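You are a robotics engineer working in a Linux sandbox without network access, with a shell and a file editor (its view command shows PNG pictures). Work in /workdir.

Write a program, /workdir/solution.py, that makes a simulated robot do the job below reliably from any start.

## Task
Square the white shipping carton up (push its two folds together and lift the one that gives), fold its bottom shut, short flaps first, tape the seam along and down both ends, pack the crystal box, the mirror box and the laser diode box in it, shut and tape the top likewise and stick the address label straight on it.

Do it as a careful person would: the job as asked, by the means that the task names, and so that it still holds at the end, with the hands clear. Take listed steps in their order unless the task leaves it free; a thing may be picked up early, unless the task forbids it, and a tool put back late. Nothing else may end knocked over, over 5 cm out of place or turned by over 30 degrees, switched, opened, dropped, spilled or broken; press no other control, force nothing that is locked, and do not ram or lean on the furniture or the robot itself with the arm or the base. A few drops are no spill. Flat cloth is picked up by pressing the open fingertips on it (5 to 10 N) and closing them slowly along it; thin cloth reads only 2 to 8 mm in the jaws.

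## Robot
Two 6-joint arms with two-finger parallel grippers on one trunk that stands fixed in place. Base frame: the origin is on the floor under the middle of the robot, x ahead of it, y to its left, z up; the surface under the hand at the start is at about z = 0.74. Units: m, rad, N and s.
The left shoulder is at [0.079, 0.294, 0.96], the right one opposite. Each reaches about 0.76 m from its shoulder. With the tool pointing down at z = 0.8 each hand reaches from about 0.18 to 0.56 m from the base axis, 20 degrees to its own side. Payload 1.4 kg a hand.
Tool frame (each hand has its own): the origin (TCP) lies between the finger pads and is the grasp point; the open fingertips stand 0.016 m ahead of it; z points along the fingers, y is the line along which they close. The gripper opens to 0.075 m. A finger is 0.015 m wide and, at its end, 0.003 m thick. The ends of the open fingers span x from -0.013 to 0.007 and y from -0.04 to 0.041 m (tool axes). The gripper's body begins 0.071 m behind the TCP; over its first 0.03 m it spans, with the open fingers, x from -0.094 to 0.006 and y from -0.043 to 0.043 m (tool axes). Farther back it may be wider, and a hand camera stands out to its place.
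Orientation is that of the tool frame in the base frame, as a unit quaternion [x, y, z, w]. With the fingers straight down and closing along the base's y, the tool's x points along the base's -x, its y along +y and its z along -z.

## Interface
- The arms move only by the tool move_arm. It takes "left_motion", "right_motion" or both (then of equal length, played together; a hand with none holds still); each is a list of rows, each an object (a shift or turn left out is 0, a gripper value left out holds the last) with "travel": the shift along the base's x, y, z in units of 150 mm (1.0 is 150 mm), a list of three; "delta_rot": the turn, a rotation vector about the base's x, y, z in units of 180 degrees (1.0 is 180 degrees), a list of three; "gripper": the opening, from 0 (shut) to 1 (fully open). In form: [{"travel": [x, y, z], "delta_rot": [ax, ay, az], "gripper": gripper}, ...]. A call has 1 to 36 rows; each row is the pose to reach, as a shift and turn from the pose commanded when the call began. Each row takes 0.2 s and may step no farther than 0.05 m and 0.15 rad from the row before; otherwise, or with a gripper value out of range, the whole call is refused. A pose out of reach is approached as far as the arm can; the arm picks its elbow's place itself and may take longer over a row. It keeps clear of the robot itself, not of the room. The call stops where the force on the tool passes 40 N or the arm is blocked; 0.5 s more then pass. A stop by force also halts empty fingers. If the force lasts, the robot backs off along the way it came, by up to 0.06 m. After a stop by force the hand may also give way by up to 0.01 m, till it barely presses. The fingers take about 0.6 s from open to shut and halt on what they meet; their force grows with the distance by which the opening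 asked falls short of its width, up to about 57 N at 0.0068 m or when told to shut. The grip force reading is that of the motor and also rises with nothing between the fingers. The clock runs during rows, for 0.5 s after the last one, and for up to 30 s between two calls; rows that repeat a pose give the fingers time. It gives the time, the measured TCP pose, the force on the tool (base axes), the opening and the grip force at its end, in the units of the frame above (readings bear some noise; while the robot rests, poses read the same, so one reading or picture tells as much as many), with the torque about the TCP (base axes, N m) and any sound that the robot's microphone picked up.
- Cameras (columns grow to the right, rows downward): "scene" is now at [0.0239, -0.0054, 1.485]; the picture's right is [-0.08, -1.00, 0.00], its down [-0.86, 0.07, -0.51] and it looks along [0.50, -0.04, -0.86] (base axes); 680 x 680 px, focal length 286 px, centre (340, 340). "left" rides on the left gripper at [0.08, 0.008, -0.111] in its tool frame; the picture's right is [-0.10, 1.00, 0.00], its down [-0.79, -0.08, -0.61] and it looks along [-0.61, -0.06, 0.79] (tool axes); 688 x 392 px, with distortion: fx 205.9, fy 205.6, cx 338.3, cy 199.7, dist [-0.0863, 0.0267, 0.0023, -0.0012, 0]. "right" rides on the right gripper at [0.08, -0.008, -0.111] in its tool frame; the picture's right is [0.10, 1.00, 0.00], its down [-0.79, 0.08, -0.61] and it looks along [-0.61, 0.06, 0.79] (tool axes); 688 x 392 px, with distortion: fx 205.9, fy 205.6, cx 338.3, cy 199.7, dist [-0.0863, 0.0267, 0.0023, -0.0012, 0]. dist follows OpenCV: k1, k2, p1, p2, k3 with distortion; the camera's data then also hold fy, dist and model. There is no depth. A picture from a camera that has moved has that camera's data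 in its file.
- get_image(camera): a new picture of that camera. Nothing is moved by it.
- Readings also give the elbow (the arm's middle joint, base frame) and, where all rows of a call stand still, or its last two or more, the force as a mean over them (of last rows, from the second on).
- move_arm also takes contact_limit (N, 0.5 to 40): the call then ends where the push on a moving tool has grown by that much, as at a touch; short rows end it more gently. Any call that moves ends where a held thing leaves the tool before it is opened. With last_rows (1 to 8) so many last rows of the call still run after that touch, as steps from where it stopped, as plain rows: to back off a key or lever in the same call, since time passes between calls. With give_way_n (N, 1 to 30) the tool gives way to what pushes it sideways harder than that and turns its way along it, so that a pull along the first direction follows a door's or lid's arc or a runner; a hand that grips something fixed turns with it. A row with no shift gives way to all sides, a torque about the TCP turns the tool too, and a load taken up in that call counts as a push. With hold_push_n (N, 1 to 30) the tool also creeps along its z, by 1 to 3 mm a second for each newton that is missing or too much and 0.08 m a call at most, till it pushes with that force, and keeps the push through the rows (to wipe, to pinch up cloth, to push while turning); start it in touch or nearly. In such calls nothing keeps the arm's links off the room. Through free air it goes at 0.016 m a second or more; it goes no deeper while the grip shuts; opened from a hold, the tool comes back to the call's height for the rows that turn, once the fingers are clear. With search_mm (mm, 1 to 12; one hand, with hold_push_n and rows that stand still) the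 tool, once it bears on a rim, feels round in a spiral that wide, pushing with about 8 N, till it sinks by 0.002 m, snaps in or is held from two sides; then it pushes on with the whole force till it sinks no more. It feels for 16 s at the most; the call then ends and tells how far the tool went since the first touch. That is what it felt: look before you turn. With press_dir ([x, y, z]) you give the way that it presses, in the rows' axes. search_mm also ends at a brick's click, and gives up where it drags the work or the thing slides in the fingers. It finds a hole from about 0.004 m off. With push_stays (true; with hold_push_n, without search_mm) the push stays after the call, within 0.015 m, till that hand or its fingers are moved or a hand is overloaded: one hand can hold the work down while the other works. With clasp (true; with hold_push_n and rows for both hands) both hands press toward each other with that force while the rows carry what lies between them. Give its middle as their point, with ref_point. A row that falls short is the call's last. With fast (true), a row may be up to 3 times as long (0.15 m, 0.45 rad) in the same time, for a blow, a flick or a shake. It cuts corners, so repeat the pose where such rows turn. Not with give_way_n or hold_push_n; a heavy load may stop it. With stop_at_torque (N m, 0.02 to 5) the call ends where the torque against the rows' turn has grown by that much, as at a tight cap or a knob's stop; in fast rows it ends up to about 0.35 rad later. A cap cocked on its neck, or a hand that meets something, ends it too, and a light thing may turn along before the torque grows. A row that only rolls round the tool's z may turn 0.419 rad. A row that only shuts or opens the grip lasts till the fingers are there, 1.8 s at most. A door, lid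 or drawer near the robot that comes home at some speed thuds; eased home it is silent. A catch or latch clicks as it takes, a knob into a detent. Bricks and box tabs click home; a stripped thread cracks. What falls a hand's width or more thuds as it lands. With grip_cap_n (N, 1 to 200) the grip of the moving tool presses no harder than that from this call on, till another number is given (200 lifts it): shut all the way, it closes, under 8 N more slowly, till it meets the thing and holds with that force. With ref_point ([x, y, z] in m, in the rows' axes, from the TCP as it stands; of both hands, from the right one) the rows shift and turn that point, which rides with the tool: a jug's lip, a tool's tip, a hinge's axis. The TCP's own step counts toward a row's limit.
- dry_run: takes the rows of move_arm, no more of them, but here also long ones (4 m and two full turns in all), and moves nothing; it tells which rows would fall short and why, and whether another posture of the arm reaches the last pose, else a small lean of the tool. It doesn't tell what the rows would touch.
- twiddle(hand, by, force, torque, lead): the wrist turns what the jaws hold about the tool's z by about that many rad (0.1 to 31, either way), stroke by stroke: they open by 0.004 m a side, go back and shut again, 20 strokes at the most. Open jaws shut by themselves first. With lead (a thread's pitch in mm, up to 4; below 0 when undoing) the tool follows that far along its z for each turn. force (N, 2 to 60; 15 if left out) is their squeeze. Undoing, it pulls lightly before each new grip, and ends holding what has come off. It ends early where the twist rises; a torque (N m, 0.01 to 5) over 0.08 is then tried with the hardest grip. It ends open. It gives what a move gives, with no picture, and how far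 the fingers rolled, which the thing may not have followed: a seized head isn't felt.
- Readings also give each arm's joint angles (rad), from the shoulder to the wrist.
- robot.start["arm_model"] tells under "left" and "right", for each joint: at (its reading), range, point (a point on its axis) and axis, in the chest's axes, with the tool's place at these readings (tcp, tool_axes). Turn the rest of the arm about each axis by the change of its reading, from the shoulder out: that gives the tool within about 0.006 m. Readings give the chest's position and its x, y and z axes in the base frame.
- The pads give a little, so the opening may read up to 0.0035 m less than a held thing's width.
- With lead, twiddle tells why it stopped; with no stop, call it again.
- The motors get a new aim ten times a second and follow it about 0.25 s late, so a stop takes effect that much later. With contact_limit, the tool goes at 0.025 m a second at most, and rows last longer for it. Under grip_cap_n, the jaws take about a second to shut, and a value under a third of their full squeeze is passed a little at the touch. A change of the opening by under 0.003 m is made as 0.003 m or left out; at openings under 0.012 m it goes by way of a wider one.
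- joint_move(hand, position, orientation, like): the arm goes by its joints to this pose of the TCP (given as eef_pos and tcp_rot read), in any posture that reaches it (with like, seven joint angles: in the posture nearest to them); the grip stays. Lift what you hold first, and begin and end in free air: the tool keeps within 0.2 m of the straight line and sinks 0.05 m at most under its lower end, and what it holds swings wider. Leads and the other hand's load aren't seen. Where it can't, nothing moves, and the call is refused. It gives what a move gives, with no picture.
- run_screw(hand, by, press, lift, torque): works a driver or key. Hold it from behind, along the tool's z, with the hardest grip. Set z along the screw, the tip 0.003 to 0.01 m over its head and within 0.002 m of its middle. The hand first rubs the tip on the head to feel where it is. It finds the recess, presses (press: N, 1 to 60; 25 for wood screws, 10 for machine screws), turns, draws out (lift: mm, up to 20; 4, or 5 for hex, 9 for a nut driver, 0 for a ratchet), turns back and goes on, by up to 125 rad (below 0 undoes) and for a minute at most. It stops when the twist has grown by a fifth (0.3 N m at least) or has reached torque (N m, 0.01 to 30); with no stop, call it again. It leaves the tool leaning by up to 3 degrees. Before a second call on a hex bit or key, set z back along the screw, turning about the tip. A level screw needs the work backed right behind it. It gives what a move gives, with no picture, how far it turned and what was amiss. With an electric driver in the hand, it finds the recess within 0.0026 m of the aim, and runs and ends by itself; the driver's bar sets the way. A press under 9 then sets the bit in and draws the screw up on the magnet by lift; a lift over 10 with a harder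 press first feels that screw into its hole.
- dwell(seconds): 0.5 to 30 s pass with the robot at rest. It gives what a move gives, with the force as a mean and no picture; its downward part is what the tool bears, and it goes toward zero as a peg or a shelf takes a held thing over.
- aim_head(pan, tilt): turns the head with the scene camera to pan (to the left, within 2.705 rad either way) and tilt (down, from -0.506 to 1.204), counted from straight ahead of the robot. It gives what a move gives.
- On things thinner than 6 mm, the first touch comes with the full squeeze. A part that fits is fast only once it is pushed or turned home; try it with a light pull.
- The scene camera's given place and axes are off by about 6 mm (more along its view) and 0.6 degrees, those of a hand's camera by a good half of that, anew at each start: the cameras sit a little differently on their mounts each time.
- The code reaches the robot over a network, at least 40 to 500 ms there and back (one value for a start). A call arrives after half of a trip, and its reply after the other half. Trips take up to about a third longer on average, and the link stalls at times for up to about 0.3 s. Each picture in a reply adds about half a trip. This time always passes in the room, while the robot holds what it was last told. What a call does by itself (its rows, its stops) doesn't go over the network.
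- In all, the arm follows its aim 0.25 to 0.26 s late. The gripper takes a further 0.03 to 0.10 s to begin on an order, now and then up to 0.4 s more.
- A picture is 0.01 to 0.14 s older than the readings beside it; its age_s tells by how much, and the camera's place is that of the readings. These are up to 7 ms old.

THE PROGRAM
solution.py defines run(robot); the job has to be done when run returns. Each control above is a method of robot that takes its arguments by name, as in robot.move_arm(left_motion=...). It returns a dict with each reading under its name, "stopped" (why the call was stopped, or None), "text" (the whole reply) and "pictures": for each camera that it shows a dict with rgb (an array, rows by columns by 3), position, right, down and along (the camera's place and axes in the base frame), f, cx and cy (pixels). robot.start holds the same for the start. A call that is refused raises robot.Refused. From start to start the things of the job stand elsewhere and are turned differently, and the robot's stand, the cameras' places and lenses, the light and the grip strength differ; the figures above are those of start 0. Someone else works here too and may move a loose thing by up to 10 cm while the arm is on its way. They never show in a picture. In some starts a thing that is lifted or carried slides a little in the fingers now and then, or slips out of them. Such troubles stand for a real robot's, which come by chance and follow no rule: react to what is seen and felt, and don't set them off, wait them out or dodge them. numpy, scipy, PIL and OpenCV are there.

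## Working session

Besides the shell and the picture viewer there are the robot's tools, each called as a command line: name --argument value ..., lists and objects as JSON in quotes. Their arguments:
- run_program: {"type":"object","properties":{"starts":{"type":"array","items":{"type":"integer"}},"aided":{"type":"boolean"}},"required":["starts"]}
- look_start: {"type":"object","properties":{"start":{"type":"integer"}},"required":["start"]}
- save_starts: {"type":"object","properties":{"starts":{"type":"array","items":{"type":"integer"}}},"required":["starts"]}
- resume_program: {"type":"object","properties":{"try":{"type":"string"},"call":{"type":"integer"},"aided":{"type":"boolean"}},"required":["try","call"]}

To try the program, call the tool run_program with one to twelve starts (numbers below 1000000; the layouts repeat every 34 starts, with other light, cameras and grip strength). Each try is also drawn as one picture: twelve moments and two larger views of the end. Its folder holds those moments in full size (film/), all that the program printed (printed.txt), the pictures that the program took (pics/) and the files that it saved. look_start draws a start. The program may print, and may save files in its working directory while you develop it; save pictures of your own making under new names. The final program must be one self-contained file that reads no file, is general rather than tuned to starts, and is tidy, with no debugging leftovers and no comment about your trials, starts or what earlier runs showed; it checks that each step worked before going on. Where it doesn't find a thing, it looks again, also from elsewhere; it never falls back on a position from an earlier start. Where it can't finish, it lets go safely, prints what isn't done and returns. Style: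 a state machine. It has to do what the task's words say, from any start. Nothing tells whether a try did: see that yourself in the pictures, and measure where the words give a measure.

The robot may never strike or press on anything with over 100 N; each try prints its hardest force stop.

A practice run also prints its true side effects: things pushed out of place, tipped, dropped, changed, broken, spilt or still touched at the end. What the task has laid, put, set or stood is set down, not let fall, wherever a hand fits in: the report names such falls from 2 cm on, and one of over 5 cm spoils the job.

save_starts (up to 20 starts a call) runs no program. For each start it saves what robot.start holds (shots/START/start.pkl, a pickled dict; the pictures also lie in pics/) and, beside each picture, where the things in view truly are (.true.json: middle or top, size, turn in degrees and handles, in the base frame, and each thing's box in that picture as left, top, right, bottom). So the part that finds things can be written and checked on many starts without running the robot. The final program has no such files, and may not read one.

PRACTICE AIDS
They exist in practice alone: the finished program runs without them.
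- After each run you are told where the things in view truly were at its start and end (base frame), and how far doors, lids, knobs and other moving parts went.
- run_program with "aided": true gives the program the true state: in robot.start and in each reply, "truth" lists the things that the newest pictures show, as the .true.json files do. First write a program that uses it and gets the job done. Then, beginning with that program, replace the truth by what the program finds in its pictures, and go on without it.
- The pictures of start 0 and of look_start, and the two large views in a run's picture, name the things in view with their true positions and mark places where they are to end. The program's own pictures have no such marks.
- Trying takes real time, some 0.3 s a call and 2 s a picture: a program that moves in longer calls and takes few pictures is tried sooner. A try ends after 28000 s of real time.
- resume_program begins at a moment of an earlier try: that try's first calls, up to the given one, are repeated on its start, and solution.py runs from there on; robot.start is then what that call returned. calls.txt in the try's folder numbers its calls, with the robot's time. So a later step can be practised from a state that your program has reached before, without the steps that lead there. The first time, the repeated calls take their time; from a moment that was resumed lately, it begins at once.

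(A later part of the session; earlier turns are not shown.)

```bash
cd /workdir; cat src/30_view.py src/40_things.py
```

```text
# ---------------------------------------------------------------- seeing

def ramp(value, low, high):
    return np.clip((value - low) / (high - low), 0, 1)


def sample(image, uv):
    flat = np.asarray(uv, np.float32).reshape(-1, np.shape(uv)[-2], 2)
    out = cv2.remap(image, flat[..., 0], flat[..., 1], cv2.INTER_LINEAR, borderMode=cv2.BORDER_CONSTANT)
    return out.reshape(np.shape(uv)[:-1] + image.shape[2:])


def block(x, y, z):
    """The corners of a box with the given ranges; a single number is a half width."""
    x, y = ((-v, v) if np.isscalar(v) else v for v in (x, y))
    return np.array([[a, b, c] for a in x for b in y for c in z], float)


def disc(x, y, radius, heights):
    return np.array([[x + radius * cos(a), y + radius * sin(a), z] for a in range(0, 360, 20) for z in heights])


class Part:
    """A convex part of a thing, told by the colours inside and outside its outline.

    Where the outline runs inside the hull of `hidden`, something may cover it, and it isn't used.
    """

    def __init__(self, corners, inside, outside, hidden=None):
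        self.corners, self.inside, self.outside, self.hidden = corners, inside, outside, hidden


def camera_pose(shot, mount):
    """The place and axes of a camera that is shifted and turned by mount from where it is said to be."""
    R = Rotation.from_matrix(np.column_stack([shot[k] for k in ('right', 'down', 'along')])).as_matrix()
    return np.array(shot['position']) + R @ mount[:3], R @ turn(mount[3:])


class View:
    """A picture with its camera."""

    def __init__(self, shot, p, R):
        self.shot, self.rgb, self.p, self.R = shot, np.asarray(shot['rgb'], np.float32), p, R
        self.focal = np.array([shot['f'], shot.get('fy', shot['f'])], float)
        self.centre = np.array([shot['cx'], shot['cy']], float) - .5
        self.dist = np.array(shot.get('dist', np.zeros(5)), float)
        self.colours = {}

    def as_from(self, p, R):
        """Moves points so that they show in this view as they would from another place and axes."""
        return lambda points: self.p + (points - p) @ R @ self.R.T

    def px(self, points):
        c = (np.asarray(points) - self.p) @ self.R
        xy = c[..., :2] / np.maximum(c[..., 2:], 1e-3)
        if self.dist.any():
            k1, k2, p1, p2, k3 = self.dist
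            x, y = xy[..., 0], xy[..., 1]
            r2 = x * x + y * y
            k = 1 + r2 * (k1 + r2 * (k2 + r2 * k3))
            xy = np.stack([x * k + 2 * p1 * x * y + p2 * (r2 + 2 * x * x), y * k + p1 * (r2 + 2 * y * y) + 2 * p2 * x * y], -1)
        return xy * self.focal + self.centre

    def ground(self, uv, z):
        """The points at height z that are seen at these pixels."""
        K = np.array([[self.focal[0], 0, self.centre[0]], [0, self.focal[1], self.centre[1]], [0, 0, 1]])
        xy = cv2.undistortPoints(np.asarray(uv, float).reshape(-1, 1, 2), K, self.dist).reshape(-1, 2)
        rays = np.column_stack([xy, np.ones(len(xy))]) @ self.R.T
        return self.p + rays * ((z - self.p[2]) / rays[:, 2:])

    def sort_colours(self, white, wood):
        """Makes a map from 0 to 1 for each colour that matters, given how the card and the table look."""
        r, g, b = np.moveaxis((self.rgb + 4) / (white + 4), 2, 0)
        wr, wg, wb = (wood + 4) / (white + 4)
        pale = np.log(b / r / (wb / wr)) / np.log(wr / wb)
        tint = np.log(g / r) - (1 - np.clip(pale, -1, 1)) * np.log(wg / wr)
        neutral = ramp(pale, .35, .65) * ramp(pale, 1.6, 1.35) * ramp(abs(tint), .25, .15)
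        self.colours = {
            'white': neutral * ramp(g, .42, .54),
            'dark': ramp(pale, .4, .65) * ramp(np.maximum(np.maximum(r, g), b), .5, .38) * ramp(abs(tint), .35, .2),
            'wood': ramp(pale, .6, .35) * ramp(abs(tint), .3, .2) * ramp(r / wr, .3, .45),
            'bare': ramp(abs(pale), .3, .2) * ramp(abs(tint), .12, .07) * ramp(r / wr, .55, .68),
            'tape': ramp(pale, .2, -.15) * ramp(g / r, .35, .45) * ramp(r, .25, .35),
            'red': ramp(g / r, .56, .42) * ramp(b / g, .5, .7) * ramp(r, .15, .25),
            'green': ramp(g / np.maximum(r, b), 1.15, 1.4),
            'blue': ramp(b / np.maximum(r, g), 1.2, 1.5) * ramp(b, .2, .3),
            'any': np.ones_like(r)}
        self.colours = {k: v.astype(np.float32) for k, v in self.colours.items()}
        return self

    def map(self, colour):
        return 1 - self.colours[colour[4:]] if colour.startswith('not ') else self.colours[colour]

    def share(self, colour, points):
        """How much of the points, given in the base frame, shows this colour."""
        return float(sample(self.map(colour), self.px(points)).mean())

    def outline(self, part, place, spacing=4.):
        """Points on the part's outline, in its own frame, and the outward directions in the picture."""
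        if ((place(part.corners) - self.p) @ self.R[:, 2]).min() < .01:
            return np.zeros((0, 3)), np.zeros((0, 2))
        uv = self.px(place(part.corners))
        hull = cv2.convexHull(uv.astype(np.float32), returnPoints=False)[:, 0]
        ends = np.roll(hull, -1)
        along = np.concatenate([[0], np.cumsum(np.linalg.norm(uv[ends] - uv[hull], axis=1))])
        stations = np.linspace(0, along[-1], int(np.clip(along[-1] / spacing, 24, 140)), endpoint=False) + .3
        edge = np.searchsorted(along, stations) - 1
        t = ((stations - along[edge]) / np.diff(along)[edge])[:, None]
        a, b = part.corners[hull[edge]], part.corners[ends[edge]]
        points = a + t * (b - a)
        here = self.px(place(points))
        normals = (self.px(place(points + .01 * (b - a))) - here)[:, ::-1] * [1, -1]
        normals /= np.linalg.norm(normals, axis=1)[:, None]
        normals *= np.sign(((here - uv.mean(0)) * normals).sum(1))[:, None]
        free = ((here > 0) & (here < self.rgb.shape[1::-1])).all(1)
        if part.hidden is not None:
            cover = cv2.convexHull(self.px(place(part.hidden)).astype(np.float32))
            free &= [cv2.pointPolygonTest(cover, tuple(map(float, q)), False) < 0 for q in here + 1.5 * normals]
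        return points[free], normals[free]

    def edges(self, part, uv, normals, reach):
        """For each outline point, the part's edge within reach along the normal, and whether there is one."""
        steps = np.arange(-reach - 2.5, reach + 2.51, .5)
        lines = uv[:, None] + steps[None, :, None] * normals[:, None]
        across = normals[:, None, ::-1] * [1, -1]
        rgb = sum(sample(self.rgb, lines + k * across) for k in (-1, 0, 1)) / 3
        strength = np.linalg.norm(rgb[:, 7:-3] - rgb[:, 3:-7], axis=2)
        if self.colours:
            inside, outside = sample(self.map(part.inside), lines), sample(self.map(part.outside), lines)
            fitting = np.maximum(inside[:, :-10], inside[:, 2:-8]) * np.maximum(outside[:, 10:], outside[:, 8:-2])
        else:
            fitting = np.ones_like(strength)
        steps, best = steps[5:-5], (strength * fitting).argmax(1)
        peak = np.take_along_axis(strength, best[:, None], 1)
        weight = np.maximum(strength - .6 * peak, 0) * (abs(steps - steps[best][:, None]) < 1.6)
        offset = (weight * steps).sum(1) / (weight.sum(1) + 1e-9)
        found = (peak[:, 0] > 12) & (fitting[np.arange(len(best)), best] > .4) & (abs(offset) < reach - .4)
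        return uv + offset[:, None] * normals, found

    def locate(self, parts, near, radius, turns, step=.008, gap=3.):
        """Finds a thing that stands within radius of a place, turned by one of the angles from it.

        Gives its frame and the share of its outline that was found.
        """
        grid = np.arange(-radius, radius + 1e-9, step)
        shifts = np.array([[x, y, 0] for x in grid for y in grid if np.hypot(x, y) <= radius + step])
        soft = {k: cv2.blur(self.map(k), (3, 3)) for part in parts for k in (part.inside, part.outside)}
        candidates = []
        for angle in turns:
            frame, score = Frame(*near.p[:2], near.yaw + angle), np.zeros(len(shifts))
            for part in parts:
                points, normals = self.outline(part, frame, 9.)
                if len(points):
                    uv = self.px(frame(points) + shifts[:, None])
                    score += (sample(soft[part.inside], uv - gap * normals) * sample(soft[part.outside], uv + gap * normals)).sum(1)
            candidates.append((score.max(), frame.pose + shifts[score.argmax()]))
        candidates.sort(key=lambda c: -c[0])
        pose, share = max((fit([(self, parts, lambda v: Frame(*v))], guess, [.03, .03, 15]) for _, guess in candidates[:3]),
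                          key=lambda fitted: fitted[1])
        return Frame(*pose), share

    def patches(self, colour, z, least_area):
        """The middles, at height z, of the patches of a colour that lie within the arms' range, largest first."""
        count, _, stats, middles = cv2.connectedComponentsWithStats((self.colours[colour] > .5).astype(np.uint8))
        found = []
        for size, middle in zip(stats[1:, cv2.CC_STAT_AREA], middles[1:]):
            point = self.ground(middle, z)[0]
            area = size * ((point - self.p) @ self.R[:, 2]) ** 2 / self.focal.prod()
            if area > least_area and min(np.linalg.norm((point - shoulder(h))[:2]) for h in HANDS) < .75:
                found.append((area, point))
        return sorted(found, key=lambda patch: -patch[0])



def fit(cases, guess, spread, reaches=(6, 4, 2.5)):
    """Refines the numbers for which, in each case (view, parts, place), place(numbers) lays the parts on their edges.

    Gives the numbers and the share of the outlines that was found.
    """
    values, spread, share = np.array(guess, float), np.array(spread, float), 0.
    for reach in reaches:
        seen, total = [], 0
        for view, parts, place in cases:
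            marked, placed = [np.zeros((0, 7))], place(values)
            for part in parts:
                points, normals = view.outline(part, placed)
                if len(points):
                    marks, found = view.edges(part, view.px(placed(points)), normals, reach)
                    marked.append(np.column_stack([points, normals, marks])[found])
                total += len(points)
            seen.append(np.concatenate(marked))
        if sum(map(len, seen)) < 6:
            return values, 0.

        def misses(v):
            return np.concatenate([((view.px(place(v)(s[:, :3])) - s[:, 5:]) * s[:, 3:5]).sum(1)
                                   for (view, _, place), s in zip(cases, seen)])

        def costs(v):
            miss = misses(v) * 6 / reach
            return np.append(np.sign(miss) * np.sqrt(np.log1p(miss ** 2)), (v - guess) / spread)

        values = least_squares(costs, values, x_scale=spread, max_nfev=20).x
        share = np.sum(abs(misses(values)) < 1.2) / total
    return values, share

# ---------------------------------------------------------------- the things

PLATFORM = block((-.0705, .1555), .4047, (.893,))
LONG, WIDE, WALL, FLAP = .1115, .078, .051, .075
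BOXES = {'mirror box': ('red', (.05, .05, .035)), 'laser diode box': ('blue', (.065, .045, .03)),
         'crystal box': ('green', (.085, .04, .035))}
FLAT_HALF, FLAT_SHIFT = np.array([.1268, .1833]), .0745
FLAT = [Part(block(*FLAT_HALF, (.0075,)) - block(0, FLAT_HALF[1], (0,))[:, 1:2] * .016 * Z, 'white', 'wood')]
FINGERS = [np.array([[.005, -.001, .016], [.005, .0025, .016], [-.035, 0, -.02], [.006, .0095, -.02]]) * [1, side, 1]
           + side * OPEN / 2 * Y for side in (1, -1)]
HAND_SHAPE = np.array([[x, side * y, z] for side in (1, -1) for x, y, z in (
    (.007, .041, .016), (-.013, .041, .016), (.006, .05, -.02), (-.045, .04, -.02), (.006, .064, -.055),
    (-.07, .042, -.045), (-.094, .043, -.071), (-.094, 0, -.071), (.095, .02, -.1))])
GUN_SHAPE = block((-.06, .25), (-.045, .085), (0, .058))
FEEDER_SHAPE = block((-.06, .085), .06, (0, .076))
GUN = [Part(block((-.058, .07), (-.008, .012), (.013, .041)), 'red', 'not red'),
       Part(disc(.13, .029, .039, (.05,)), 'red', 'not red')]
LABEL_HALF, LABEL_HEIGHT = np.array([.057, .038]), .075
FEEDER = [Part(block((-.06, .055), LABEL_HALF[1], (LABEL_HEIGHT,)), 'white', 'not white'),
          Part(block((-.025, .083), .059, (0, .071)), 'dark', 'wood', block(*LABEL_HALF + .007, (LABEL_HEIGHT,)))]


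def box_parts(name):
    colour, (length, width, height) = BOXES[name]
    return [Part(block(length / 2, width / 2, (0, height)), colour, 'not ' + colour)]


def lying_parts(bottom_shut):
    """The carton on a long wall; once its bottom is shut, that end is toward +x."""
    return [Part(block((-WALL - FLAP, WALL + (.003 if bottom_shut else FLAP)), LONG, (.002, 2 * WIDE - .002)), 'white', 'wood')]


def standing_parts(rim, flaps):
    """The carton with its upper hinges at height rim; its upper flaps are 'up', 'long ones up', 'loose' or 'shut'."""
    body, whole = block(WIDE, LONG, (0, rim)), block(WIDE, LONG, (0, rim + FLAP))
    long_flaps = [block((side * WIDE, side * (WIDE - .003)), LONG, (rim, rim + FLAP)) for side in (1, -1)]
    shapes = {'up': [whole], 'long ones up': [body, *long_flaps]}.get(flaps, [body])
    return [Part(shape, 'white', 'wood', whole if flaps == 'loose' else None) for shape in shapes]


def carry(p, R, old, new):
    """Where a pose gets to that rides with a tool from its old pose to a new one."""
    return new[0] + new[1] @ old[1].T @ (p - old[0]), new[1] @ old[1].T @ R


class Eyes:
    """Takes pictures. The scene camera is trued on the robot's own platform, and the hands on what that camera sees."""

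    def __init__(self, robot, arms):
        self.robot, self.arms, self.white, self.wood = robot, arms, None, None
        self.mount = {camera: np.zeros(6) for camera in ('scene', *HANDS)}

    def look(self, camera='scene'):
        shot = self.robot.get_image(camera=camera)['pictures'][camera]
        p, R = camera_pose(shot, self.mount[camera])
        if camera in HANDS:
            p, R = carry(p, R, self.arms.reading(camera), self.arms.pose(camera))
        view = View(shot, p, R)
        return view if self.white is None else view.sort_colours(self.white, self.wood)

    def true_hand(self, hand, lookouts, landmarks):
        """Finds the arm's error and its camera's mount from how the landmarks and the fingers look from several poses."""
        cases = []
        for way in lookouts:
            self.arms.move(by_joints=True, hold=1, **{hand: [(*way, OPEN)]})
            view, (p, R) = self.look(hand), self.arms.reading(hand)

            def room(v, view=view, said=(p, R), q=joints(hand, p, R)):
                place, axes = tool_pose(hand, q + v[:6])
                return view.as_from(*carry(*camera_pose(view.shot, v[9:]), said, (place + v[6:9], axes)))

            cases += [(view, landmarks, room), (view, [Part(p + finger @ R.T, 'dark', 'not dark') for finger in FINGERS],
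                                                lambda v, view=view: view.as_from(*camera_pose(view.shot, v[9:])))]
        values, share = fit(cases, np.zeros(15), np.repeat([.015, .07, .015, .004, .005], 3), (30, 18, 12, 8, 5, 3, 2.5))
        if share < .22:
            raise Failed(f"the {hand} hand's pictures don't agree with the scene camera's")
        self.arms.error[hand], self.mount[hand] = values[:9], values[9:]
        self.arms.slacken(hand)

    def true_scene(self):
        """Finds the scene camera's mount and learns the colours of the card and the table; gives the picture it took."""
        self.white = None
        view = self.look()
        mount, share = fit([(view, [Part(PLATFORM, 'any', 'any')], lambda v: view.as_from(*camera_pose(view.shot, v)))],
                           np.zeros(6), [.006, .006, .012, .01, .01, .01], (12, 6, 3, 2.5))
        if share > .45:
            self.mount['scene'], view = mount, View(view.shot, *camera_pose(view.shot, mount))
        spots = np.array([[x, y, TABLE] for x in np.arange(.3, .58, .01) for y in np.arange(-.45, .3, .01)])
        rgb = sample(view.rgb, view.px(spots))
        r, g, b = rgb.T + 1
        wood = rgb[(b < .6 * r) & (g > .55 * r) & (g < .88 * r)]
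        white = rgb[(b > .66 * r) & (b < 1.1 * r) & (g > np.median(wood[:, 1]))] if len(wood) else []
        if min(len(wood), len(white)) < 20:
            raise Failed('the table with the carton is not in view')
        self.white, self.wood = np.median(white, axis=0), np.median(wood, axis=0)
        return view.sort_colours(self.white, self.wood)


def find_flat(view):
    """The flat carton's middle, its x across the flaps and its y toward the upper layer's short panel."""
    found = [view.locate(FLAT, Frame(*point[:2], 0), .06, range(0, 180, 6), .012, 4.)
             for _, point in view.patches('white', TABLE, .02)[:4]]
    if not found or max(share for _, share in found) < .6:
        found.append(view.locate(FLAT, Frame(.42, -.15, 0), .25, range(0, 180, 6), .012, 4.))
    frame, share = max(found, key=lambda f: f[1])
    if share < .35:
        return None
    slit = []
    for side in (1, -1):
        strip = [[x, side * y, .01] for y in np.arange(.018, .052, .002) for x in np.r_[-.115:-.06:.006, .06:.115:.006]]
        grey = sample(view.rgb, view.px(frame(strip)))[:, 1].reshape(17, -1).mean(1)
        slit.append(np.median(grey) - grey.min())
    guess = [*frame.p[:2], wrap(frame.yaw + (0 if slit[0] > slit[1] else 180))]
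    return Frame(*fit([(view, FLAT, lambda v: Frame(*v))], guess, [.03, .03, 15], (3, 2.5))[0])


def find_tube(view, near, bottom_shut=False):
    """The carton lying on a long wall: the middle of that wall, and the angle to which the end walls are raised."""
    def place(v):
        return lambda points: Frame(*v[:3])(points + points[:, 2:] * [0, -cos(v[3]), sin(v[3]) - 1])

    parts = lying_parts(bottom_shut)
    start, _ = view.locate(parts, near, .11, range(-24, 25, 6), .01, 4.)
    values, share = max((fit([(view, parts, place)], [*start.pose + [0, .1 * cos(a), 0], a], [.03, .03, 15, 20], (9, 6, 4, 2.5))
                         for a in (70, 88)), key=lambda fitted: fitted[1])
    return (Frame(*values[:3]), values[3]) if share > .4 else None


def find_carton(view, near, rim, flaps):
    """The middle of the standing carton, and the angle between its walls."""
    def place(v):
        return lambda points: Frame(*v[:3])(points + points[:, :1] * [sin(v[3]) - 1, -cos(v[3]), 0])

    parts = standing_parts(rim, flaps)
    start, _ = view.locate(parts, near, .11, range(-24, 25, 6), .008, 3.)
    values, share = max((fit([(view, parts, place)], [*start.pose, a], [.03, .03, 15, 20 if flaps == 'up' else 3], (8, 6, 4, 2.5))
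                         for a in ((75, 90) if flaps == 'up' else (90,))), key=lambda fitted: fitted[1])
    return (Frame(*values[:3]), values[3]) if share > .3 else None


def find_box(view, name, gun):
    colour, (length, width, height) = BOXES[name]
    found = [view.locate(box_parts(name), Frame(*point[:2], 0), .03, range(0, 180, 10), .004, 1.5)
             for area, point in view.patches(colour, TABLE + .7 * height, 2e-4)
             if area < 2 * length * width and np.linalg.norm(gun.local(point) * [.45, 1, 0] - [.025, .01, 0]) > .06][:5]
    frame, share = max(found, key=lambda f: f[1], default=(None, 0))
    return frame if share > .5 else None


def find_gun(view):
    """The middle of the tape gun's handle, with x toward its head."""
    found = [view.locate(GUN, Frame(*point[:2], 0), .05, range(0, 360, 8), .007, 2.)
             for _, point in view.patches('red', TABLE + .04, .0012)[:3]]
    frame, share = max(found, key=lambda f: f[1], default=(None, 0))
    return frame if share > .45 else None


def find_label(view):
    """The label on its feeder, with x from its free end into the feeder."""
    found = [view.locate(FEEDER, Frame(*point[:2], 0), .03, range(0, 360, 8), .005, 2.)
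             for area, point in view.patches('white', TABLE + LABEL_HEIGHT, .002) if area < .015][:5]
    frame, share = max(found, key=lambda f: f[1], default=(None, 0))
    return frame if share > .45 else None



def refine(view, parts, frame, least=.35):
    """The frame of a thing that is expected at about this one, or None if it isn't there."""
    pose, share = fit([(view, parts, lambda v: Frame(*v))], frame.pose, [.015, .015, 8], (14, 8, 4, 2.5))
    return Frame(*pose) if share > least and Frame(*pose).off(frame) < .025 else None


def refit_held(views, parts, tool, held):
    """The place and axes, in the tool's frame, of a thing that may have slid between the pads; None if it isn't there."""
    def pose(v):
        return turn(v[3:]) @ held[0] + v[:3], turn(v[3:]) @ held[1]

    def place(v):
        p, R = pose(v)
        return lambda points: tool[0] + (p + points @ R.T) @ tool[1].T

    values, share = max((fit([(view, parts, place) for view in views], [0, 0, 0, 0, pivot, 0], [.01, .002, .008, .02, .15, .02], (16, 10, 6, 4, 2.5))
                         for pivot in (-.15, 0, .15)), key=lambda fitted: fitted[1])
    return pose(values) if share > .25 else None


def free_table(view, movable):
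    """Gives a function that tells how far points are from the table's edges and from whatever stands on it.

    What lies within the movable sets of corners counts as bare table.
    """
    shades = np.log(cv2.GaussianBlur(view.rgb, (0, 0), 1.2) + 8)
    even = np.linalg.norm(cv2.morphologyEx(shades, cv2.MORPH_GRADIENT, np.ones((3, 3))), axis=2) < .15
    _, labels = cv2.connectedComponents((even & (view.colours['bare'] > .4)).astype(np.uint8), connectivity=4)
    grid = np.stack(np.meshgrid(np.arange(-.4, 1., .005), np.arange(-1., .8, .005), [TABLE], indexing='ij'), -1)[:, :, 0]
    pixels = np.clip(view.px(grid).round().astype(int), 0, np.array(labels.shape[::-1]) - 1)
    near = labels[pixels[130:220, 100:260, 1], pixels[130:220, 100:260, 0]]
    bare = (labels == np.bincount(near[near > 0]).argmax()).astype(np.uint8)
    table = cv2.fillConvexPoly(np.zeros_like(bare), cv2.convexHull(cv2.findNonZero(bare)), 1)
    for corners in movable:
        hull = cv2.convexHull(view.px(corners).astype(np.int32))
        cv2.polylines(cv2.fillConvexPoly(bare, hull, 1), [hull], True, 1, 18)
    bare = cv2.morphologyEx(bare, cv2.MORPH_CLOSE, np.ones((5, 5))) & table
    distance = .005 * cv2.distanceTransform(bare[pixels[..., 1], pixels[..., 0]], cv2.DIST_L2, 5)
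    return lambda points: sample(distance, ((np.reshape(points, (-1, 3)) - grid[0, 0]) / .005)[:, 1::-1])


def clearance(path, solids):
    """How far the open hand stays from solids, each a frame and its corners, at the waypoints of a path."""
    points = np.concatenate([p + HAND_SHAPE @ R.T for p, R, *_ in path])
    return min((np.maximum(corners.min(0) - frame.local(points), frame.local(points) - corners.max(0)).max(1).min()
                for frame, corners in solids), default=1.)
```

```bash
cd /workdir; cat src/50_hands.py src/60_job.py src/69_machine.py
```

```text
# ---------------------------------------------------------------- handling

HOME = {'left': (np.array([.24, .31, 1.]), ori(0, 5)), 'right': (np.array([.22, -.48, 1.]), ori(-45, 5))}
LOOKOUTS = {hand: [(np.array([x, s * y - .1, z]), ori(s * yaw, pitch, s * roll)) for x, y, z, yaw, pitch, roll in (
    (.33, .3, .89, -45, 10, 0), (.35, .19, .9, -88, 45, 0), (.4, .12, .89, -40, 35, 60), (.33, .06, .92, 0, 5, 0),
    (.4, .12, .89, -40, 35, -70))] for hand, s in SIDE.items()}
SEARCH_POSES = {hand: [(np.array([x, s * y, .98]), ori(s * yaw, 0)) for x, y, yaw in poses] for hand, s, poses in (
    ('left', 1, ((.3, .25, 0), (.3, .15, -45))), ('right', -1, ((.3, .4, 0), (.2, .5, 70))))}


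def raised(way, height, grip=None):
    return way[0] + height * Z, way[1], grip


def backed(way, distance, grip=None):
    return way[0] - distance * way[1][:, 2], way[1], grip


def leaning(hand, point, lean):
    """The turn that tips a hanging tool away from the hand's shoulder."""
    return rot(np.cross(point - shoulder(hand), Z), lean)


def moved(way, old, new):
    """The waypoint that stands to the new frame as this one does to the old."""
    return (new(old.local(way[0])), new.R @ old.R.T @ way[1], *way[2:])


class Handling:
    """What the states of the job have in common: looking for things, taking them up and setting them down."""

    def __init__(self, robot):
        self.robot, self.arms = robot, Arms(robot)
        self.eyes, self.way_back = Eyes(robot, self.arms), {h: None for h in HANDS}

    def home(self, *hands):
        hands = hands or HANDS
        self.arms.move(.045, .14, by_joints=True, hold=1, **{h: [HOME[h]] for h in hands})
        self.arms.resync(*hands)

    def search(self, what, find, hand):
        """Looks for a thing with the scene camera, and then with the hand out of its way and with the hand's own."""
        found = find(self.eyes.look())
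        for way in SEARCH_POSES[hand]:
            if found is None:
                self.arms.move(by_joints=True, hold=1, **{hand: [way]})
                found = find(self.eyes.look()) or find(self.eyes.look(hand))
                self.home(hand)
        if found is None:
            raise Failed(f'the {what} is not to be seen')
        return found

    def choose(self, hand, paths, solids):
        """The first of the paths that is easy to reach and clear of the solids, or else the nearest to that."""
        return max(paths, key=lambda path: min(self.arms.margin(hand, path) / .1, clearance(path, solids) / .008, 1.))

    def take(self, hand, what, parts, frame, grasp, width, squeeze, hover=.085):
        """Grips a thing from above, after a last look at it from there. Gives its frame and the grasp."""
        arms = self.arms
        arms.move(by_joints=True, **{hand: [raised(grasp, hover + .05, OPEN)]})
        arms.move(hold=1, **{hand: [raised(grasp, hover)]})
        seen = refine(self.eyes.look(hand), parts, frame)
        if seen is None:
            raise Failed(f'the {what} is no longer where it was')
        grasp = moved(grasp, frame, seen)
        arms.move(.014, hold=1, **{hand: [raised(grasp, .04, min(width + .03, OPEN)), grasp]})
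        arms.fingers(hand, 0., squeeze)
        self.way_back[hand] = [raised(grasp, .12), raised(grasp, .03), grasp]
        self.check_hold(hand, what, width)
        arms.carrying = True
        return seen, grasp

    def check_hold(self, hand, what, width):
        if abs(self.arms.gap(hand) - width + .002) > .007:
            raise Failed(f'the {what} is not in the fingers')

    def let_go(self, hand, width, rise=.1):
        self.way_back[hand], self.arms.carrying = None, False
        self.arms.fingers(hand, min(width + .022, OPEN), 200)
        self.arms.shift(.025, **{hand: [.04 * Z, rise * Z]})

    def holds(self, hand):
        return self.way_back[hand] is not None and self.arms.gap(hand) > .008

    def ease_off(self, hand):
        """Takes the load off a hand and draws it back and up, out of whatever it touches."""
        arms = self.arms
        arms.shift(.01, **{hand: [0 * Z]})
        if not self.holds(hand):
            arms.fingers(hand, min(arms.gap(hand) + .012, OPEN), 200)
        back = .03 * Z - .04 * arms.pose(hand)[1][:, 2]
        arms.shift(.015, **{hand: [back * [0, 0, 1] if self.holds(hand) else back, back + .04 * Z]})

    def put_back(self, hand):
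        if self.holds(hand):
            self.arms.move(.025, .09, **{hand: self.way_back[hand][:-1]})
            self.arms.move(.008, hold=1, **{hand: self.way_back[hand][-1:]})
            self.let_go(hand, self.arms.gap(hand))
        self.way_back[hand] = None
        self.arms.carrying = any(self.way_back.values())


# ---------------------------------------------------------------- the job

BOX_SQUEEZE = 13.
HANDLE_WIDTH, HANDLE_GRASP = .022, np.array([.006, .002, .025])
GUN_WEIGHT, GUN_MIDDLE = 3.5, np.array([.13, .01, .03])
RETRIES = 2
ROLLER, ROLLER_RADIUS = np.array([.2345, -.0325, .029]), .0125
SHUT_FINGERS = np.array([[x, side * np.interp(-z, (-.016, .02, .055), (.003, .0095, .027)), z] for side in (1, -1)
                         for z in np.arange(.016, -.04, -.004) for x in (.006, .9 * z - .024)])
HOLD_Y, ROLLING_FORCE = .075, 5.5
LEFT_TIP = np.array([0, OPEN / 2, .016])
RIM = {'bottom': .175, 'top': .103}
STANDS = {'bottom': (.005, .015), 'packing': (-.015, .035), 'top': (.02, -.035)}
BOX_DEPTH, FLOOR = .016, .008
# For each box: where along it the fingers take it, and (x, y, pitch, slant) of the fingertips halfway down and on the floor.
PACKING = {'crystal box': (-.023, (.025, 0, 0, 18), (.04, .007, 0, 18)),
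           'mirror box': (.007, (0, -.03, 14, 4), (-.004, -.059, 28, 0)),
           'laser diode box': (-.013, (-.005, -.002, 4, 5), (-.018, -.005, 6, 0))}


def on_fold(tube, opening, x, inward, above):
    """A point near the fold that rises as the lying tube opens."""
    return tube(x, -LONG - .15 * cos(opening) + inward, .15 * sin(opening) + above)


def on_top(tube, opening, inward):
    """The left fingertip of the open right hand on the lying tube's top."""
    R = tube.R @ rot(X, np.interp(opening, (90, 110), (22, 6))) @ ori(0, 8)
    return at(on_fold(tube, opening, -.01, inward, .005), R, OPEN, LEFT_TIP)


def on_flap(outward, angle, r, off=0.):
    """The point r from the hinge of the flap on that side, bent in by the angle, and off its outer face."""
    return outward * (abs(outward) @ [WIDE - .0015, LONG, 0] - r * sin(angle) + off * cos(angle)) + Z * (r * cos(angle) + off * sin(angle))


def over(rim, hand, point, tilt, grip=0., lean=0.):
    """The fingertips at a point of the carton, with the hand tilted toward its own end of the seam."""
    return at(rim(point), rim.R @ rot(Y, -lean) @ ori(-90 * SIDE[hand], tilt), grip, [.003, 0, .016])


def on_long_flap(rim, hand, angle, y, off=0.):
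    """The shut fingertips on a long flap: the left on the near one, the right on the far one."""
    return over(rim, hand, on_flap(-SIDE[hand] * X, angle, .057, off + .004) + y * Y, 45)


def flap_force(outward, angle):
    """The force that bends a flap, with a little more downward than it takes."""
    dip = max(angle, 35) + 8 * cos(angle)
    return abs(outward) @ [4.5, 3.2, 0] * np.interp(angle, (0, 25), (.3, 1)) * (-cos(dip) * outward - sin(dip) * Z)


def plough(rim, outward, angle, off=0., along=0.):
    """The fingers' slanted edge on the top edge of a flap, and their tips on its face once it leans further than they do."""
    R = rim.R @ rot(abs(outward), -abs(outward) @ [20, 10, 0]) @ ori(heading(-outward), np.interp(angle, (0, 30, 60, 90), (10, 22, 32, 38)))
    if angle < 26:
        return at(rim(on_flap(outward, angle, FLAP, off) + along), R, 0., [-.02, 0, .006])
    return at(rim(on_flap(outward, angle, FLAP - .014, off) + along), R, 0., [np.interp(angle, (55, 70), (-.01, .004)), 0, .016])


def peg(rim, hand, outward, off=0., depth=.028):
    """The shut fingers hanging beside a wall, near the corner where they turn the carton to the left."""
    along = np.cross(Z, outward)
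    point = rim((outward + along) * [WIDE, LONG, 0] - .022 * along - depth * Z)
    lean = np.interp(np.linalg.norm((point - shoulder(hand))[:2]), (.4, .56), (4, 34))
    R = leaning(hand, point, lean) @ ori(rim.yaw + heading(outward) - 90 * SIDE[hand])
    fingers = (SHUT_FINGERS - TIP) @ R.T @ rim.R
    return at(point + rim.R @ outward * (off - (fingers[fingers[:, 2] < depth] @ outward).min()), R, 0.)


    # ------------------------------------------------------------ the machine

    def recover(self):
        """Eases off, puts back what is still held and withdraws, so that a state can begin anew."""
        for hand in reversed(HANDS):
            for step in (self.ease_off, self.put_back, self.home):
                try:
                    step(hand)
                except (Failed, self.robot.Refused) as trouble:
                    print(f'{step.__name__}: {trouble}')

    def run(self):
        state, entries, failures = self.survey, {}, {}
        while state:
            key = state.__name__, self.end
            entries[key] = entries.get(key, 0) + 1
            try:
                if entries[key] > 8:
                    return print(f'Not done: {key[0]} does not get there.')
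                state = state()
            except (Failed, self.robot.Refused) as trouble:
                print(f'{key[0]}: {trouble}')
                failures[key] = failures.get(key, 0) + 1
                self.recover()
                if failures[key] > RETRIES:
                    return print(f'Not done: {key[0]} and all that follows it.')
        print('Done.')


def run(robot):
    Job(robot).run()
```

```bash
cd /workdir; cat src/62_setup.py
```

```text
def clasp(middle, hand, tilt, slant, roll=0., off=0., force=0.):
    """The open fingertips on an end wall, with the hand slanted toward the robot, as the carton is rolled about its middle."""
    R, s = middle.R @ rot(Y, roll), SIDE[hand]
    way = at(middle.p + R @ [-.035 * (slant > 30), s * (LONG + off), 0], R @ rot(Y, -slant) @ ori(-90 * s, tilt), .05, [-.01, 0, .016])
    return pushing(hand, way, -s * force * R[:, 1])


def in_carton(carton, x, y, z, pitch, slant):
    """The left fingertips in the open carton, with the hand lengthwise in it."""
    return at(carton(x, y, z), carton.R @ rot(Y, -slant) @ ori(-90, pitch))


class Job(Handling):
    """The states of the job. Each looks, acts, checks its work and names the state that comes next."""

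    def __init__(self, robot):
        super().__init__(robot)
        self.spot = Frame(.41, -.105, 0)
        self.carton = self.gun = self.gun_home = self.held = self.label = None
        self.boxes, self.end, self.strips, self.opening = {}, 'bottom', 0, 90.

    # ------------------------------------------------------------ getting ready

    def survey(self):
        self.robot.aim_head(pan=-.2, tilt=1.1)
        self.home()
        self.eyes.true_scene()
        flat = self.search('flat carton', find_flat, 'right')
        self.gun = self.gun_home = self.search('tape gun', find_gun, 'right')
        self.label = self.search('address label', find_label, 'left')
        self.boxes = {name: self.find_box(name) for name in BOXES}
        things = [(FLAT[0], flat), (GUN[1], self.gun), (FEEDER[0], self.label)]
        things += [(box_parts(name)[0], box) for name, box in self.boxes.items()]
        for hand in HANDS:
            self.eyes.true_hand(hand, LOOKOUTS[hand], [Part(f(part.corners), part.inside, part.outside) for part, f in things])
            self.home(hand)
        if self.search('flat carton', find_flat, 'right').off(flat) > .004:
            raise Failed('the carton was moved while the hands were trued on it')
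        return self.make_room

    def find_box(self, name):
        return self.search(name, lambda view: find_box(view, name, self.gun), 'left')

    def take_box(self, name, pitch, along=0., solids=()):
        """Grips a box across its width, that far behind its middle, with the left hand tipped along it by about pitch."""
        length, width, height = BOXES[name][1]
        box = self.boxes[name] = self.find_box(name)
        ways = [(box.R @ rot(Z, angle), *lean) for lean in sorted(np.ndindex(5, 5), key=lambda k: np.hypot(k[0] - 2, 1.5 * (k[1] - 2)))
                for angle in range(0, 360, 90 if length == width else 180)]
        grasps = [at(box(0, 0, height - BOX_DEPTH) - along * R[:, 0], R @ rot(X, 9 * (side - 2)) @ ori(0, pitch + 9 * (ahead - 2)))
                  for R, side, ahead in ways]
        solids = [*solids, (self.label, FEEDER_SHAPE)] + [(f, box_parts(n)[0].corners) for n, f in self.boxes.items() if n != name]
        grasp = self.choose('left', [[g, raised(g, .06)] for g in grasps], solids)[0]
        return self.take('left', name, box_parts(name), box, grasp, width, BOX_SQUEEZE)

    def make_room(self):
        """Sets aside, one by one, the boxes that stand where the carton will be worked on."""
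        name = next((n for n, box in self.boxes.items() if self.spot.local(box.p)[1] < .22), None)
        if name is None:
            return self.turn_gun
        free = free_table(self.eyes.look(), [self.boxes[name](box_parts(name)[0].corners)])
        places = self.spot(np.array([[x, y, 0] for x in np.arange(-.21, .12, .01) for y in np.arange(.245, .48, .01)]))
        reach = np.linalg.norm((places - shoulder('left'))[:, :2], axis=1)
        score = np.minimum(free(places), .075) - .05 * abs(reach - .33) - np.maximum(abs(reach - .33) - .1, 0)
        place, width = places[score.argmax()], BOXES[name][1][1]
        if free(place)[0] < .04:
            raise Failed(f'there is no free place for the {name}')
        box, grasp = self.take_box(name, 8)
        target = Frame(*place[:2], box.yaw + heading(place - shoulder('left')) - heading(grasp[1][:, 1]) + 90)
        down, lift = moved(grasp, box, target), .055 if clearance(
            [(box.p + t * (place - box.p) + .07 * Z, grasp[1]) for t in np.linspace(0, 1, 6)], [(self.label, FEEDER_SHAPE)]) > .03 else .095
        self.arms.move(.025, left=[raised(grasp, lift)])
        self.arms.move(.025, by_joints=True, left=[raised(down, lift)])
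        self.arms.move(.012, hold=1, left=[raised(down, -.002)])
        self.let_go('left', width)
        self.home('left')
        self.boxes[name] = self.find_box(name)
        return self.make_room

    def take_gun(self, backward):
        """Grips the gun's handle with the hand camera toward its tail, or toward its head for taping."""
        gun = self.gun = self.search('tape gun', find_gun, 'right')
        grasps = [(gun(HANDLE_GRASP), ori(gun.yaw + 180 * backward, pitch)) for pitch in ((0,) if backward else (15, 8, 0, 24))]
        grasp = self.arms.easiest('right', [[g, raised(g, .08)] for g in grasps])[0]
        self.gun, grasp = self.take('right', 'tape gun', GUN, gun, grasp, HANDLE_WIDTH, 200)
        R = grasp[1].T @ self.gun.R
        self.held = -R @ HANDLE_GRASP, R
        return grasp

    def lay_gun(self, grasp, target):
        """Carries the gun, just gripped where it lay, to a place on the table."""
        arms, down = self.arms, moved(grasp, self.gun, target)
        arms.move(.015, right=[self.bearing_gun(raised(grasp, .045))])
        arms.move(.02, .09, by_joints=True, right=[self.bearing_gun(raised(down, .045))])
        self.check_hold('right', 'tape gun', HANDLE_WIDTH)
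        arms.move(.008, hold=1, right=[down])
        self.let_go('right', HANDLE_WIDTH)
        self.home('right')
        self.gun = self.search('tape gun', find_gun, 'right')

    def turn_gun(self):
        """Lays the gun clear of the carton, turned so that the hand can take it the way it is held for taping."""
        free = free_table(self.eyes.look(), [self.gun(GUN_SHAPE), self.search('flat carton', find_flat, 'right')(FLAT[0].corners)])
        places = [Frame(*self.spot(x, y)[:2], self.spot.yaw + angle) for angle in (-110, -120, -100, -130)
                  for y in (-.36, -.35, -.37, -.34, -.33, -.32) for x in (-.01, .01, -.03, .03, .05, -.05)]
        target = max(places, key=lambda f: min(free(f(.13, .029))[0] / .065, free(f.p)[0] / .03, 1.))
        self.lay_gun(self.take_gun(False), target)
        if self.gun.off(target) > .04 or abs(wrap(self.gun.yaw - target.yaw)) > 15:
            raise Failed('the tape gun does not lie where it was put')
        return self.slide_flat

    def slide_flat(self):
        """Slides the flat carton under two fingertips to the spot, square to it."""
        arms, flat = self.arms, self.search('flat carton', find_flat, 'right')
        target = Frame(*self.spot(.005, .022 - FLAT_SHIFT)[:2], self.spot.yaw)
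        angle = wrap(target.yaw - flat.yaw)
        if flat.off(target) < .018 and abs(angle) < 6:
            return self.square_up
        angle = 0 if abs(angle) > 35 and flat.off(target) > .04 else np.clip(angle, -55, 55)
        paths = {}
        for hand, s in SIDE.items():
            tips = [flat.p + t * (target.p - flat.p) + rot(Z, self.spot.yaw + (t - .5) * angle) @ [0, s * .095, .009 - .003 * s]
                    for t in np.linspace(0, 1, 6)]
            paths[hand] = arms.easiest(hand, [[raised(at(tips[0], R), .08, 0.)] + [at(tip, R) for tip in tips]
                                              for R in (ori(-35 * s, pitch) for pitch in (15, 25, 35, 45))])
        arms.move(by_joints=True, **{h: path[:1] for h, path in paths.items()})
        arms.move(.025, **{h: [raised(path[1], .015)] for h, path in paths.items()})
        arms.move(.008, **{h: [pushing(h, path[1], -4 * Z)] for h, path in paths.items()})
        arms.track(9., 2, .01, **{h: [raised(way, arms.pose(h)[0][2] - way[0][2]) for way in path[1:]] for h, path in paths.items()})
        arms.shift(.02, left=[.02 * Z, .08 * Z], right=[.02 * Z, .08 * Z])
        self.home()
        return self.slide_flat

    # ------------------------------------------------------------ setting the carton up

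    def find_tube(self):
        return self.search('opened carton', lambda view: find_tube(view, self.spot, self.end == 'top'), 'right')

    def find_carton(self, flaps):
        """The standing carton's frame at the height of its upper hinges."""
        self.carton, self.opening = self.search('carton', lambda view: find_carton(view, self.carton, RIM[self.end], flaps), 'right')
        return self.carton.raised(RIM[self.end])

    def stand(self, stage):
        return Frame(*self.spot(*STANDS[stage])[:2], self.spot.yaw)

    def carton_at(self, stage, flaps, within=.02):
        """Finds the standing carton, and slides it between both hands to its stand if it is not there."""
        arms, stand = self.arms, self.stand(stage)
        for _ in range(3):
            rim = self.find_carton(flaps)
            if rim.off(stand) < within and abs(rim.yaw - stand.yaw) < within * 300:
                return rim
            start, end = rim.raised(-.022), stand.raised(RIM[self.end] - .022)
            arms.move(by_joints=True, **{h: [clasp(start.raised(.04), h, 47, 12, off=.045)] for h in HANDS})
            arms.move(.015, **{h: [clasp(start, h, 47, 12, off=.006)] for h in HANDS})
            arms.move(.007, .04, hold=2, **{h: [clasp(f, h, 47, 12, force=4.) for f in (start, end)] for h in HANDS})
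            arms.move(.015, **{h: [clasp(end, h, 47, 12, off=.008), clasp(end.raised(.04), h, 47, 12, off=.045)] for h in HANDS})
            self.home()
            self.carton = stand
        raise Failed('the carton does not come to its stand')

    def square_up(self):
        """Pushes the folds together and lifts the right one, which gives; then swings one finger over the tube's top."""
        arms = self.arms
        flat = self.search('flat carton', find_flat, 'right')
        tube = Frame(*flat(0, FLAT_SHIFT)[:2], flat.yaw)

        def stop(y, z):
            return at(tube(-.005, LONG + y, z), tube.R @ rot(X, -40) @ ori(), 0.)

        def lift(opening, inward, above, x=-.035, tilt=0, swing=-90):
            R = tube.R @ rot(Z, swing) @ rot(X, tilt) @ ori(0, np.interp(opening, (20, 60), (12, 0)))
            return at(on_fold(tube, opening, x, inward, above), R, OPEN, [.007, -OPEN / 2, .016])

        arms.move(by_joints=True, left=[stop(.025, .1)], right=[lift(0, -.02, .12)])
        arms.move(.018, hold=1, left=[stop(.022, -.004)], right=[lift(0, -.018, -.003)])
        arms.move(.005, left=[stop(-.005, -.004)], right=[lift(0, .015, -.003)])
        for force, opening in ((6, 12), (17.5, 12), (7, 18)):
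            arms.move(.01, hold=1, left=[pushing('left', stop(0, -.004), -force * tube.R[:, 1])],
                      right=[pushing('right', lift(opening, 0, -.003), force * tube.R[:, 1])])
        arms.move(.008, left=[stop(-.005, -.004)], right=[lift(35, .018, -.009)])
        if (arms.goal['right'][0] - arms.pose('right')[0]) @ tube.R[:, 1] > .03:
            arms.move(.01, left=[stop(0, 0), stop(.03, .02)], right=[lift(0, .01, 0), lift(0, -.02, 0)])
            raise Failed('the fold did not give')
        arms.move(.01, left=[stop(-.003, -.003)], right=[lift(a, .015, -.002 - a * .0002) for a in (50, 70, 85)])
        arms.move(.015, .1, right=[lift(85, .015, -.016, -.015, 27)] + [lift(87, .015, -.016, -.015, 27, a) for a in (-60, -30, 0)])
        self.press_top(tube, 88, .07)
        arms.shift(.02, left=[[0, .03, .02], [0, .12, .14]])
        self.overfold(tube, .07)
        return self.check_square

    def press_top(self, tube, opening, inward):
        self.arms.move(.005, hold=1, right=[pushing('right', on_top(tube, opening, inward), tube.R @ [0, 2, -8], LEFT_TIP)])

    def overfold(self, tube, inward):
        """Drags the tube's top past square, since it springs back."""
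        arms = self.arms
        arms.move(.008, hold=5, right=[pushing('right', on_top(tube, a, inward), tube.R @ [0, 3, -8], LEFT_TIP) for a in (100, 110, 120, 130, 136)])
        arms.rest(8)
        arms.move(.01, right=[raised(on_top(tube, a, inward), z) for a, z in ((130, .004), (120, .008), (110, .012), (102, .03))])
        arms.shift(right=[tube.R @ [-.03, -.1, .04]])
        self.home()

    def check_square(self):
        tube, opening = self.find_tube()
        if opening > 88:
            return self.stand_up
        self.arms.move(by_joints=True, right=[raised(on_top(tube, opening, .05), .06, OPEN)])
        self.arms.move(.015, right=[raised(on_top(tube, opening, .05), .005)])
        self.press_top(tube, opening, .05)
        self.overfold(tube, .05)
        return self.check_square

    def stand_up(self):
        """Pinches the upper long flap on the near side and draws the lying carton up onto its far end."""
        arms, (tube, _) = self.arms, self.find_tube()
        rim, place = RIM[self.end], self.stand('bottom' if self.end == 'bottom' else 'packing')
        hinge = tube(-WALL, 0, 2 * WIDE - .002)
        lifts = [(-.06, max(.055, .2 - rim), 40), (-.02, .115, 15), (.045, .088, 14), (.066, .06, 12), (.066, .12, 22)]

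        def path(lean):
            hold = lambda yaw, pitch: ori(yaw, pitch, -90) @ rot(Y, lean)
            return [(hinge + tube.R @ shift, hold(tube.yaw, 60), .06) for shift in ([-.11, -.06, .11], [-.105, 0, .03], [-.06, 0, .005], [-.045, 0, .026])] + [
                (place(x, 0, rim + z), hold(place.yaw, pitch)) for x, z, pitch in lifts]

        ways = arms.easiest('right', [path(lean) for lean in (-20, -30, -10)])
        arms.move(by_joints=True, right=ways[:1])
        arms.move(.02, right=ways[1:3])
        arms.move(.008, hold=3, squeeze=200, right=[(*ways[3][:2], 0.)])
        arms.move(.015, .06, right=ways[4:6])
        arms.move(.01, .06, right=ways[6:7])
        arms.move(.006, .06, right=ways[7:8])
        arms.fingers('right', .04)
        arms.move(.02, right=ways[8:])
        self.home('right')
        self.carton = place
        return self.fold_short_flaps if self.end == 'bottom' else self.pack

    def true_up(self):
        """Draws the near wall along by its flap until the standing carton is square."""
        arms, rim = self.arms, self.find_carton('up')
        slant = WIDE * cos(self.opening)

        def pinch(y, z, grip=None):
            return rim(-.005 - WIDE * sin(self.opening), y, z), rim.R @ ori(0, 14, -90), grip

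        arms.move(by_joints=True, right=[pinch(slant, .115, .04)])
        arms.move(.015, right=[pinch(slant, .062)])
        arms.fingers('right', 0., 20)
        arms.move(.005, hold=2, right=[pinch(-1.3 * slant, .062)])
        arms.fingers('right', .04, 200)
        arms.move(.02, right=[pinch(-1.3 * slant, .115)])
        self.home('right')
        return self.fold_short_flaps

    def spread_flaps(self):
        """Bends the long flaps a little outward, so that the short ones go in between them."""
        arms, rim = self.arms, self.find_carton('up')

        def inside(hand, angle, z=0., force=0.):
            outward = -SIDE[hand] * X
            return pushing(hand, over(rim, hand, on_flap(outward, angle, .058, -.006) + [0, -.018 * SIDE[hand], z], 52), rim.R @ outward * force)

        arms.move(by_joints=True, **{h: [inside(h, 14, .045)] for h in HANDS})
        arms.move(.015, **{h: [inside(h, 14)] for h in HANDS})
        arms.move(.008, hold=3, **{h: [inside(h, 0), inside(h, -26, 0, 3.)] for h in HANDS})
        arms.move(.02, **{h: [inside(h, 10), inside(h, 10, .045)] for h in HANDS})
        self.home()
        return self.fold_short_flaps

    def bend(self, **paths):
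        self.arms.move(.008, hold=2, **paths)
        if self.arms.miss(*paths) > .03:
            raise Failed('a flap does not go down')

    def fold_short_flaps(self):
        arms, rim = self.arms, self.carton_at(self.end, 'up')
        if abs(self.opening - 90) > 4:
            return self.true_up

        def prop(hand, off=0., z=-.012):
            return over(rim, hand, (0, SIDE[hand] * (LONG + off + .009), z), 42)

        for hand, s in SIDE.items():
            other = OTHER[hand]
            arms.move(by_joints=True, **{hand: [plough(rim, s * Y, 0, .05)], other: [prop(other, .04, .03)]})
            arms.move(.015, **{hand: [plough(rim, s * Y, 0, .006)], other: [prop(other, .002)]})
            arms.track(9., 1, **{hand: [plough(rim, s * Y, a) for a in (10, 18, 25, 35, 45, 57, 70, 85, 100)], other: [prop(other)]})
            if arms.miss(hand) > .015 or arms.push(hand, TIP)[2] > -1.8:
                raise Failed('a short flap does not go down')
            arms.move(.02, **{hand: [plough(rim, s * Y, 75), plough(rim, s * Y, 45, .01), plough(rim, s * Y, 10, .05)], other: [prop(other, .002), prop(other, .04, .03)]})
        self.home()
        return self.fold_long_flaps

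    def fold_long_flaps(self):
        """The right hand holds the short flaps down while the far long one is bent in, and that one while the near one is."""
        arms, rim = self.arms, self.find_carton('long ones up')

        def keel(y, z):
            return at(rim(-.03, y, z), rim.R @ ori(96, 47, 180), 0., [-.0535, 0, -.0275])

        def pinch(side, angle, grip=0., y=.088, off=0.):
            return over(rim, 'left', on_flap(side * X, angle, .056, off) + y * Y, 65 if side > 0 else 86, grip, side * angle)

        def take(side):
            arms.move(left=[pinch(side, 0, .05, .15)])
            arms.track(left=[pinch(side, 0, .05, .12), pinch(side, 0, .05)], again=1)
            arms.fingers('left', 0., 20)
            arms.track(left=[pinch(side, a) for a in (12, 24, 36, 48)])

        def tip(hand, angle, off=0.):
            return on_long_flap(rim, hand, angle, .035 * SIDE[hand], off)

        via = [(rim(-.02, -.14, .12), rim.R @ ori(70, 40), 0.), (rim(-.03, -.09, .125), rim.R @ ori(80, 47, 90))]
        arms.move(by_joints=True, left=[over(rim, 'left', (0, .11, .09), 35)], right=via[:1])
        arms.move(right=[via[1], keel(-.05, .1)])
        arms.track(left=[over(rim, 'left', (0, .07, z), 35) for z in (.04, .01, -.01)],
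                   right=[keel(-.03, z) for z in (.08, .06, .04, .02)])
        arms.track(right=[keel(-.02, .005), keel(0, .003), keel(0, -.003)])
        arms.move(left=[over(rim, 'left', (0, .1, .05), 35), over(rim, 'left', (0, .15, .06), 50)])
        take(1)
        arms.move(.008, left=[pushing('left', pinch(1, 54), -2.5 * Z)])
        arms.shift(.02, right=[rim.R @ [-.005, -.025, .045], rim.R @ [.005, -.06, .105]])
        arms.move(right=via[::-1] + [tip('right', 55, .04)])
        self.bend(left=[pushing('left', pinch(1, a), -3 * Z) for a in (66, 76)])
        arms.move(.01, right=[tip('right', 76, .008), pushing('right', tip('right', 76), -4.5 * Z)])
        arms.move(hold=3, left=[pinch(1, 74, .028, off=.007)])
        arms.move(.012, left=[pinch(1, 74, .028, .14, .008)])
        self.bend(right=[pushing('right', tip('right', a), -force * Z) for a, force in ((84, 6), (90, 9))])
        arms.move(left=[pinch(1, 35, .05, .16)])
        take(-1)
        arms.track(left=[pinch(-1, a) for a in (60, 72, 72, 56, 40)])
        arms.fingers('left', .04)
        arms.move(.015, left=[pinch(-1, 38, .04, .14)])
        arms.move(left=[over(rim, 'left', (-.05, .14, .08), 55), tip('left', 30, .015)])
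        self.bend(left=[pushing('left', tip('left', a), rim.R @ flap_force(-X, a) * min(a / 40 - .8, 1)) for a in (45, 60, 75, 93)])
        arms.move(.02, **{h: [tip(h, 72), tip(h, 42, .015), over(rim, h, (-.02 * s, .13 * s, .085), 45, lean=15)] for h, s in SIDE.items()})
        self.home()
        return self.tape
```

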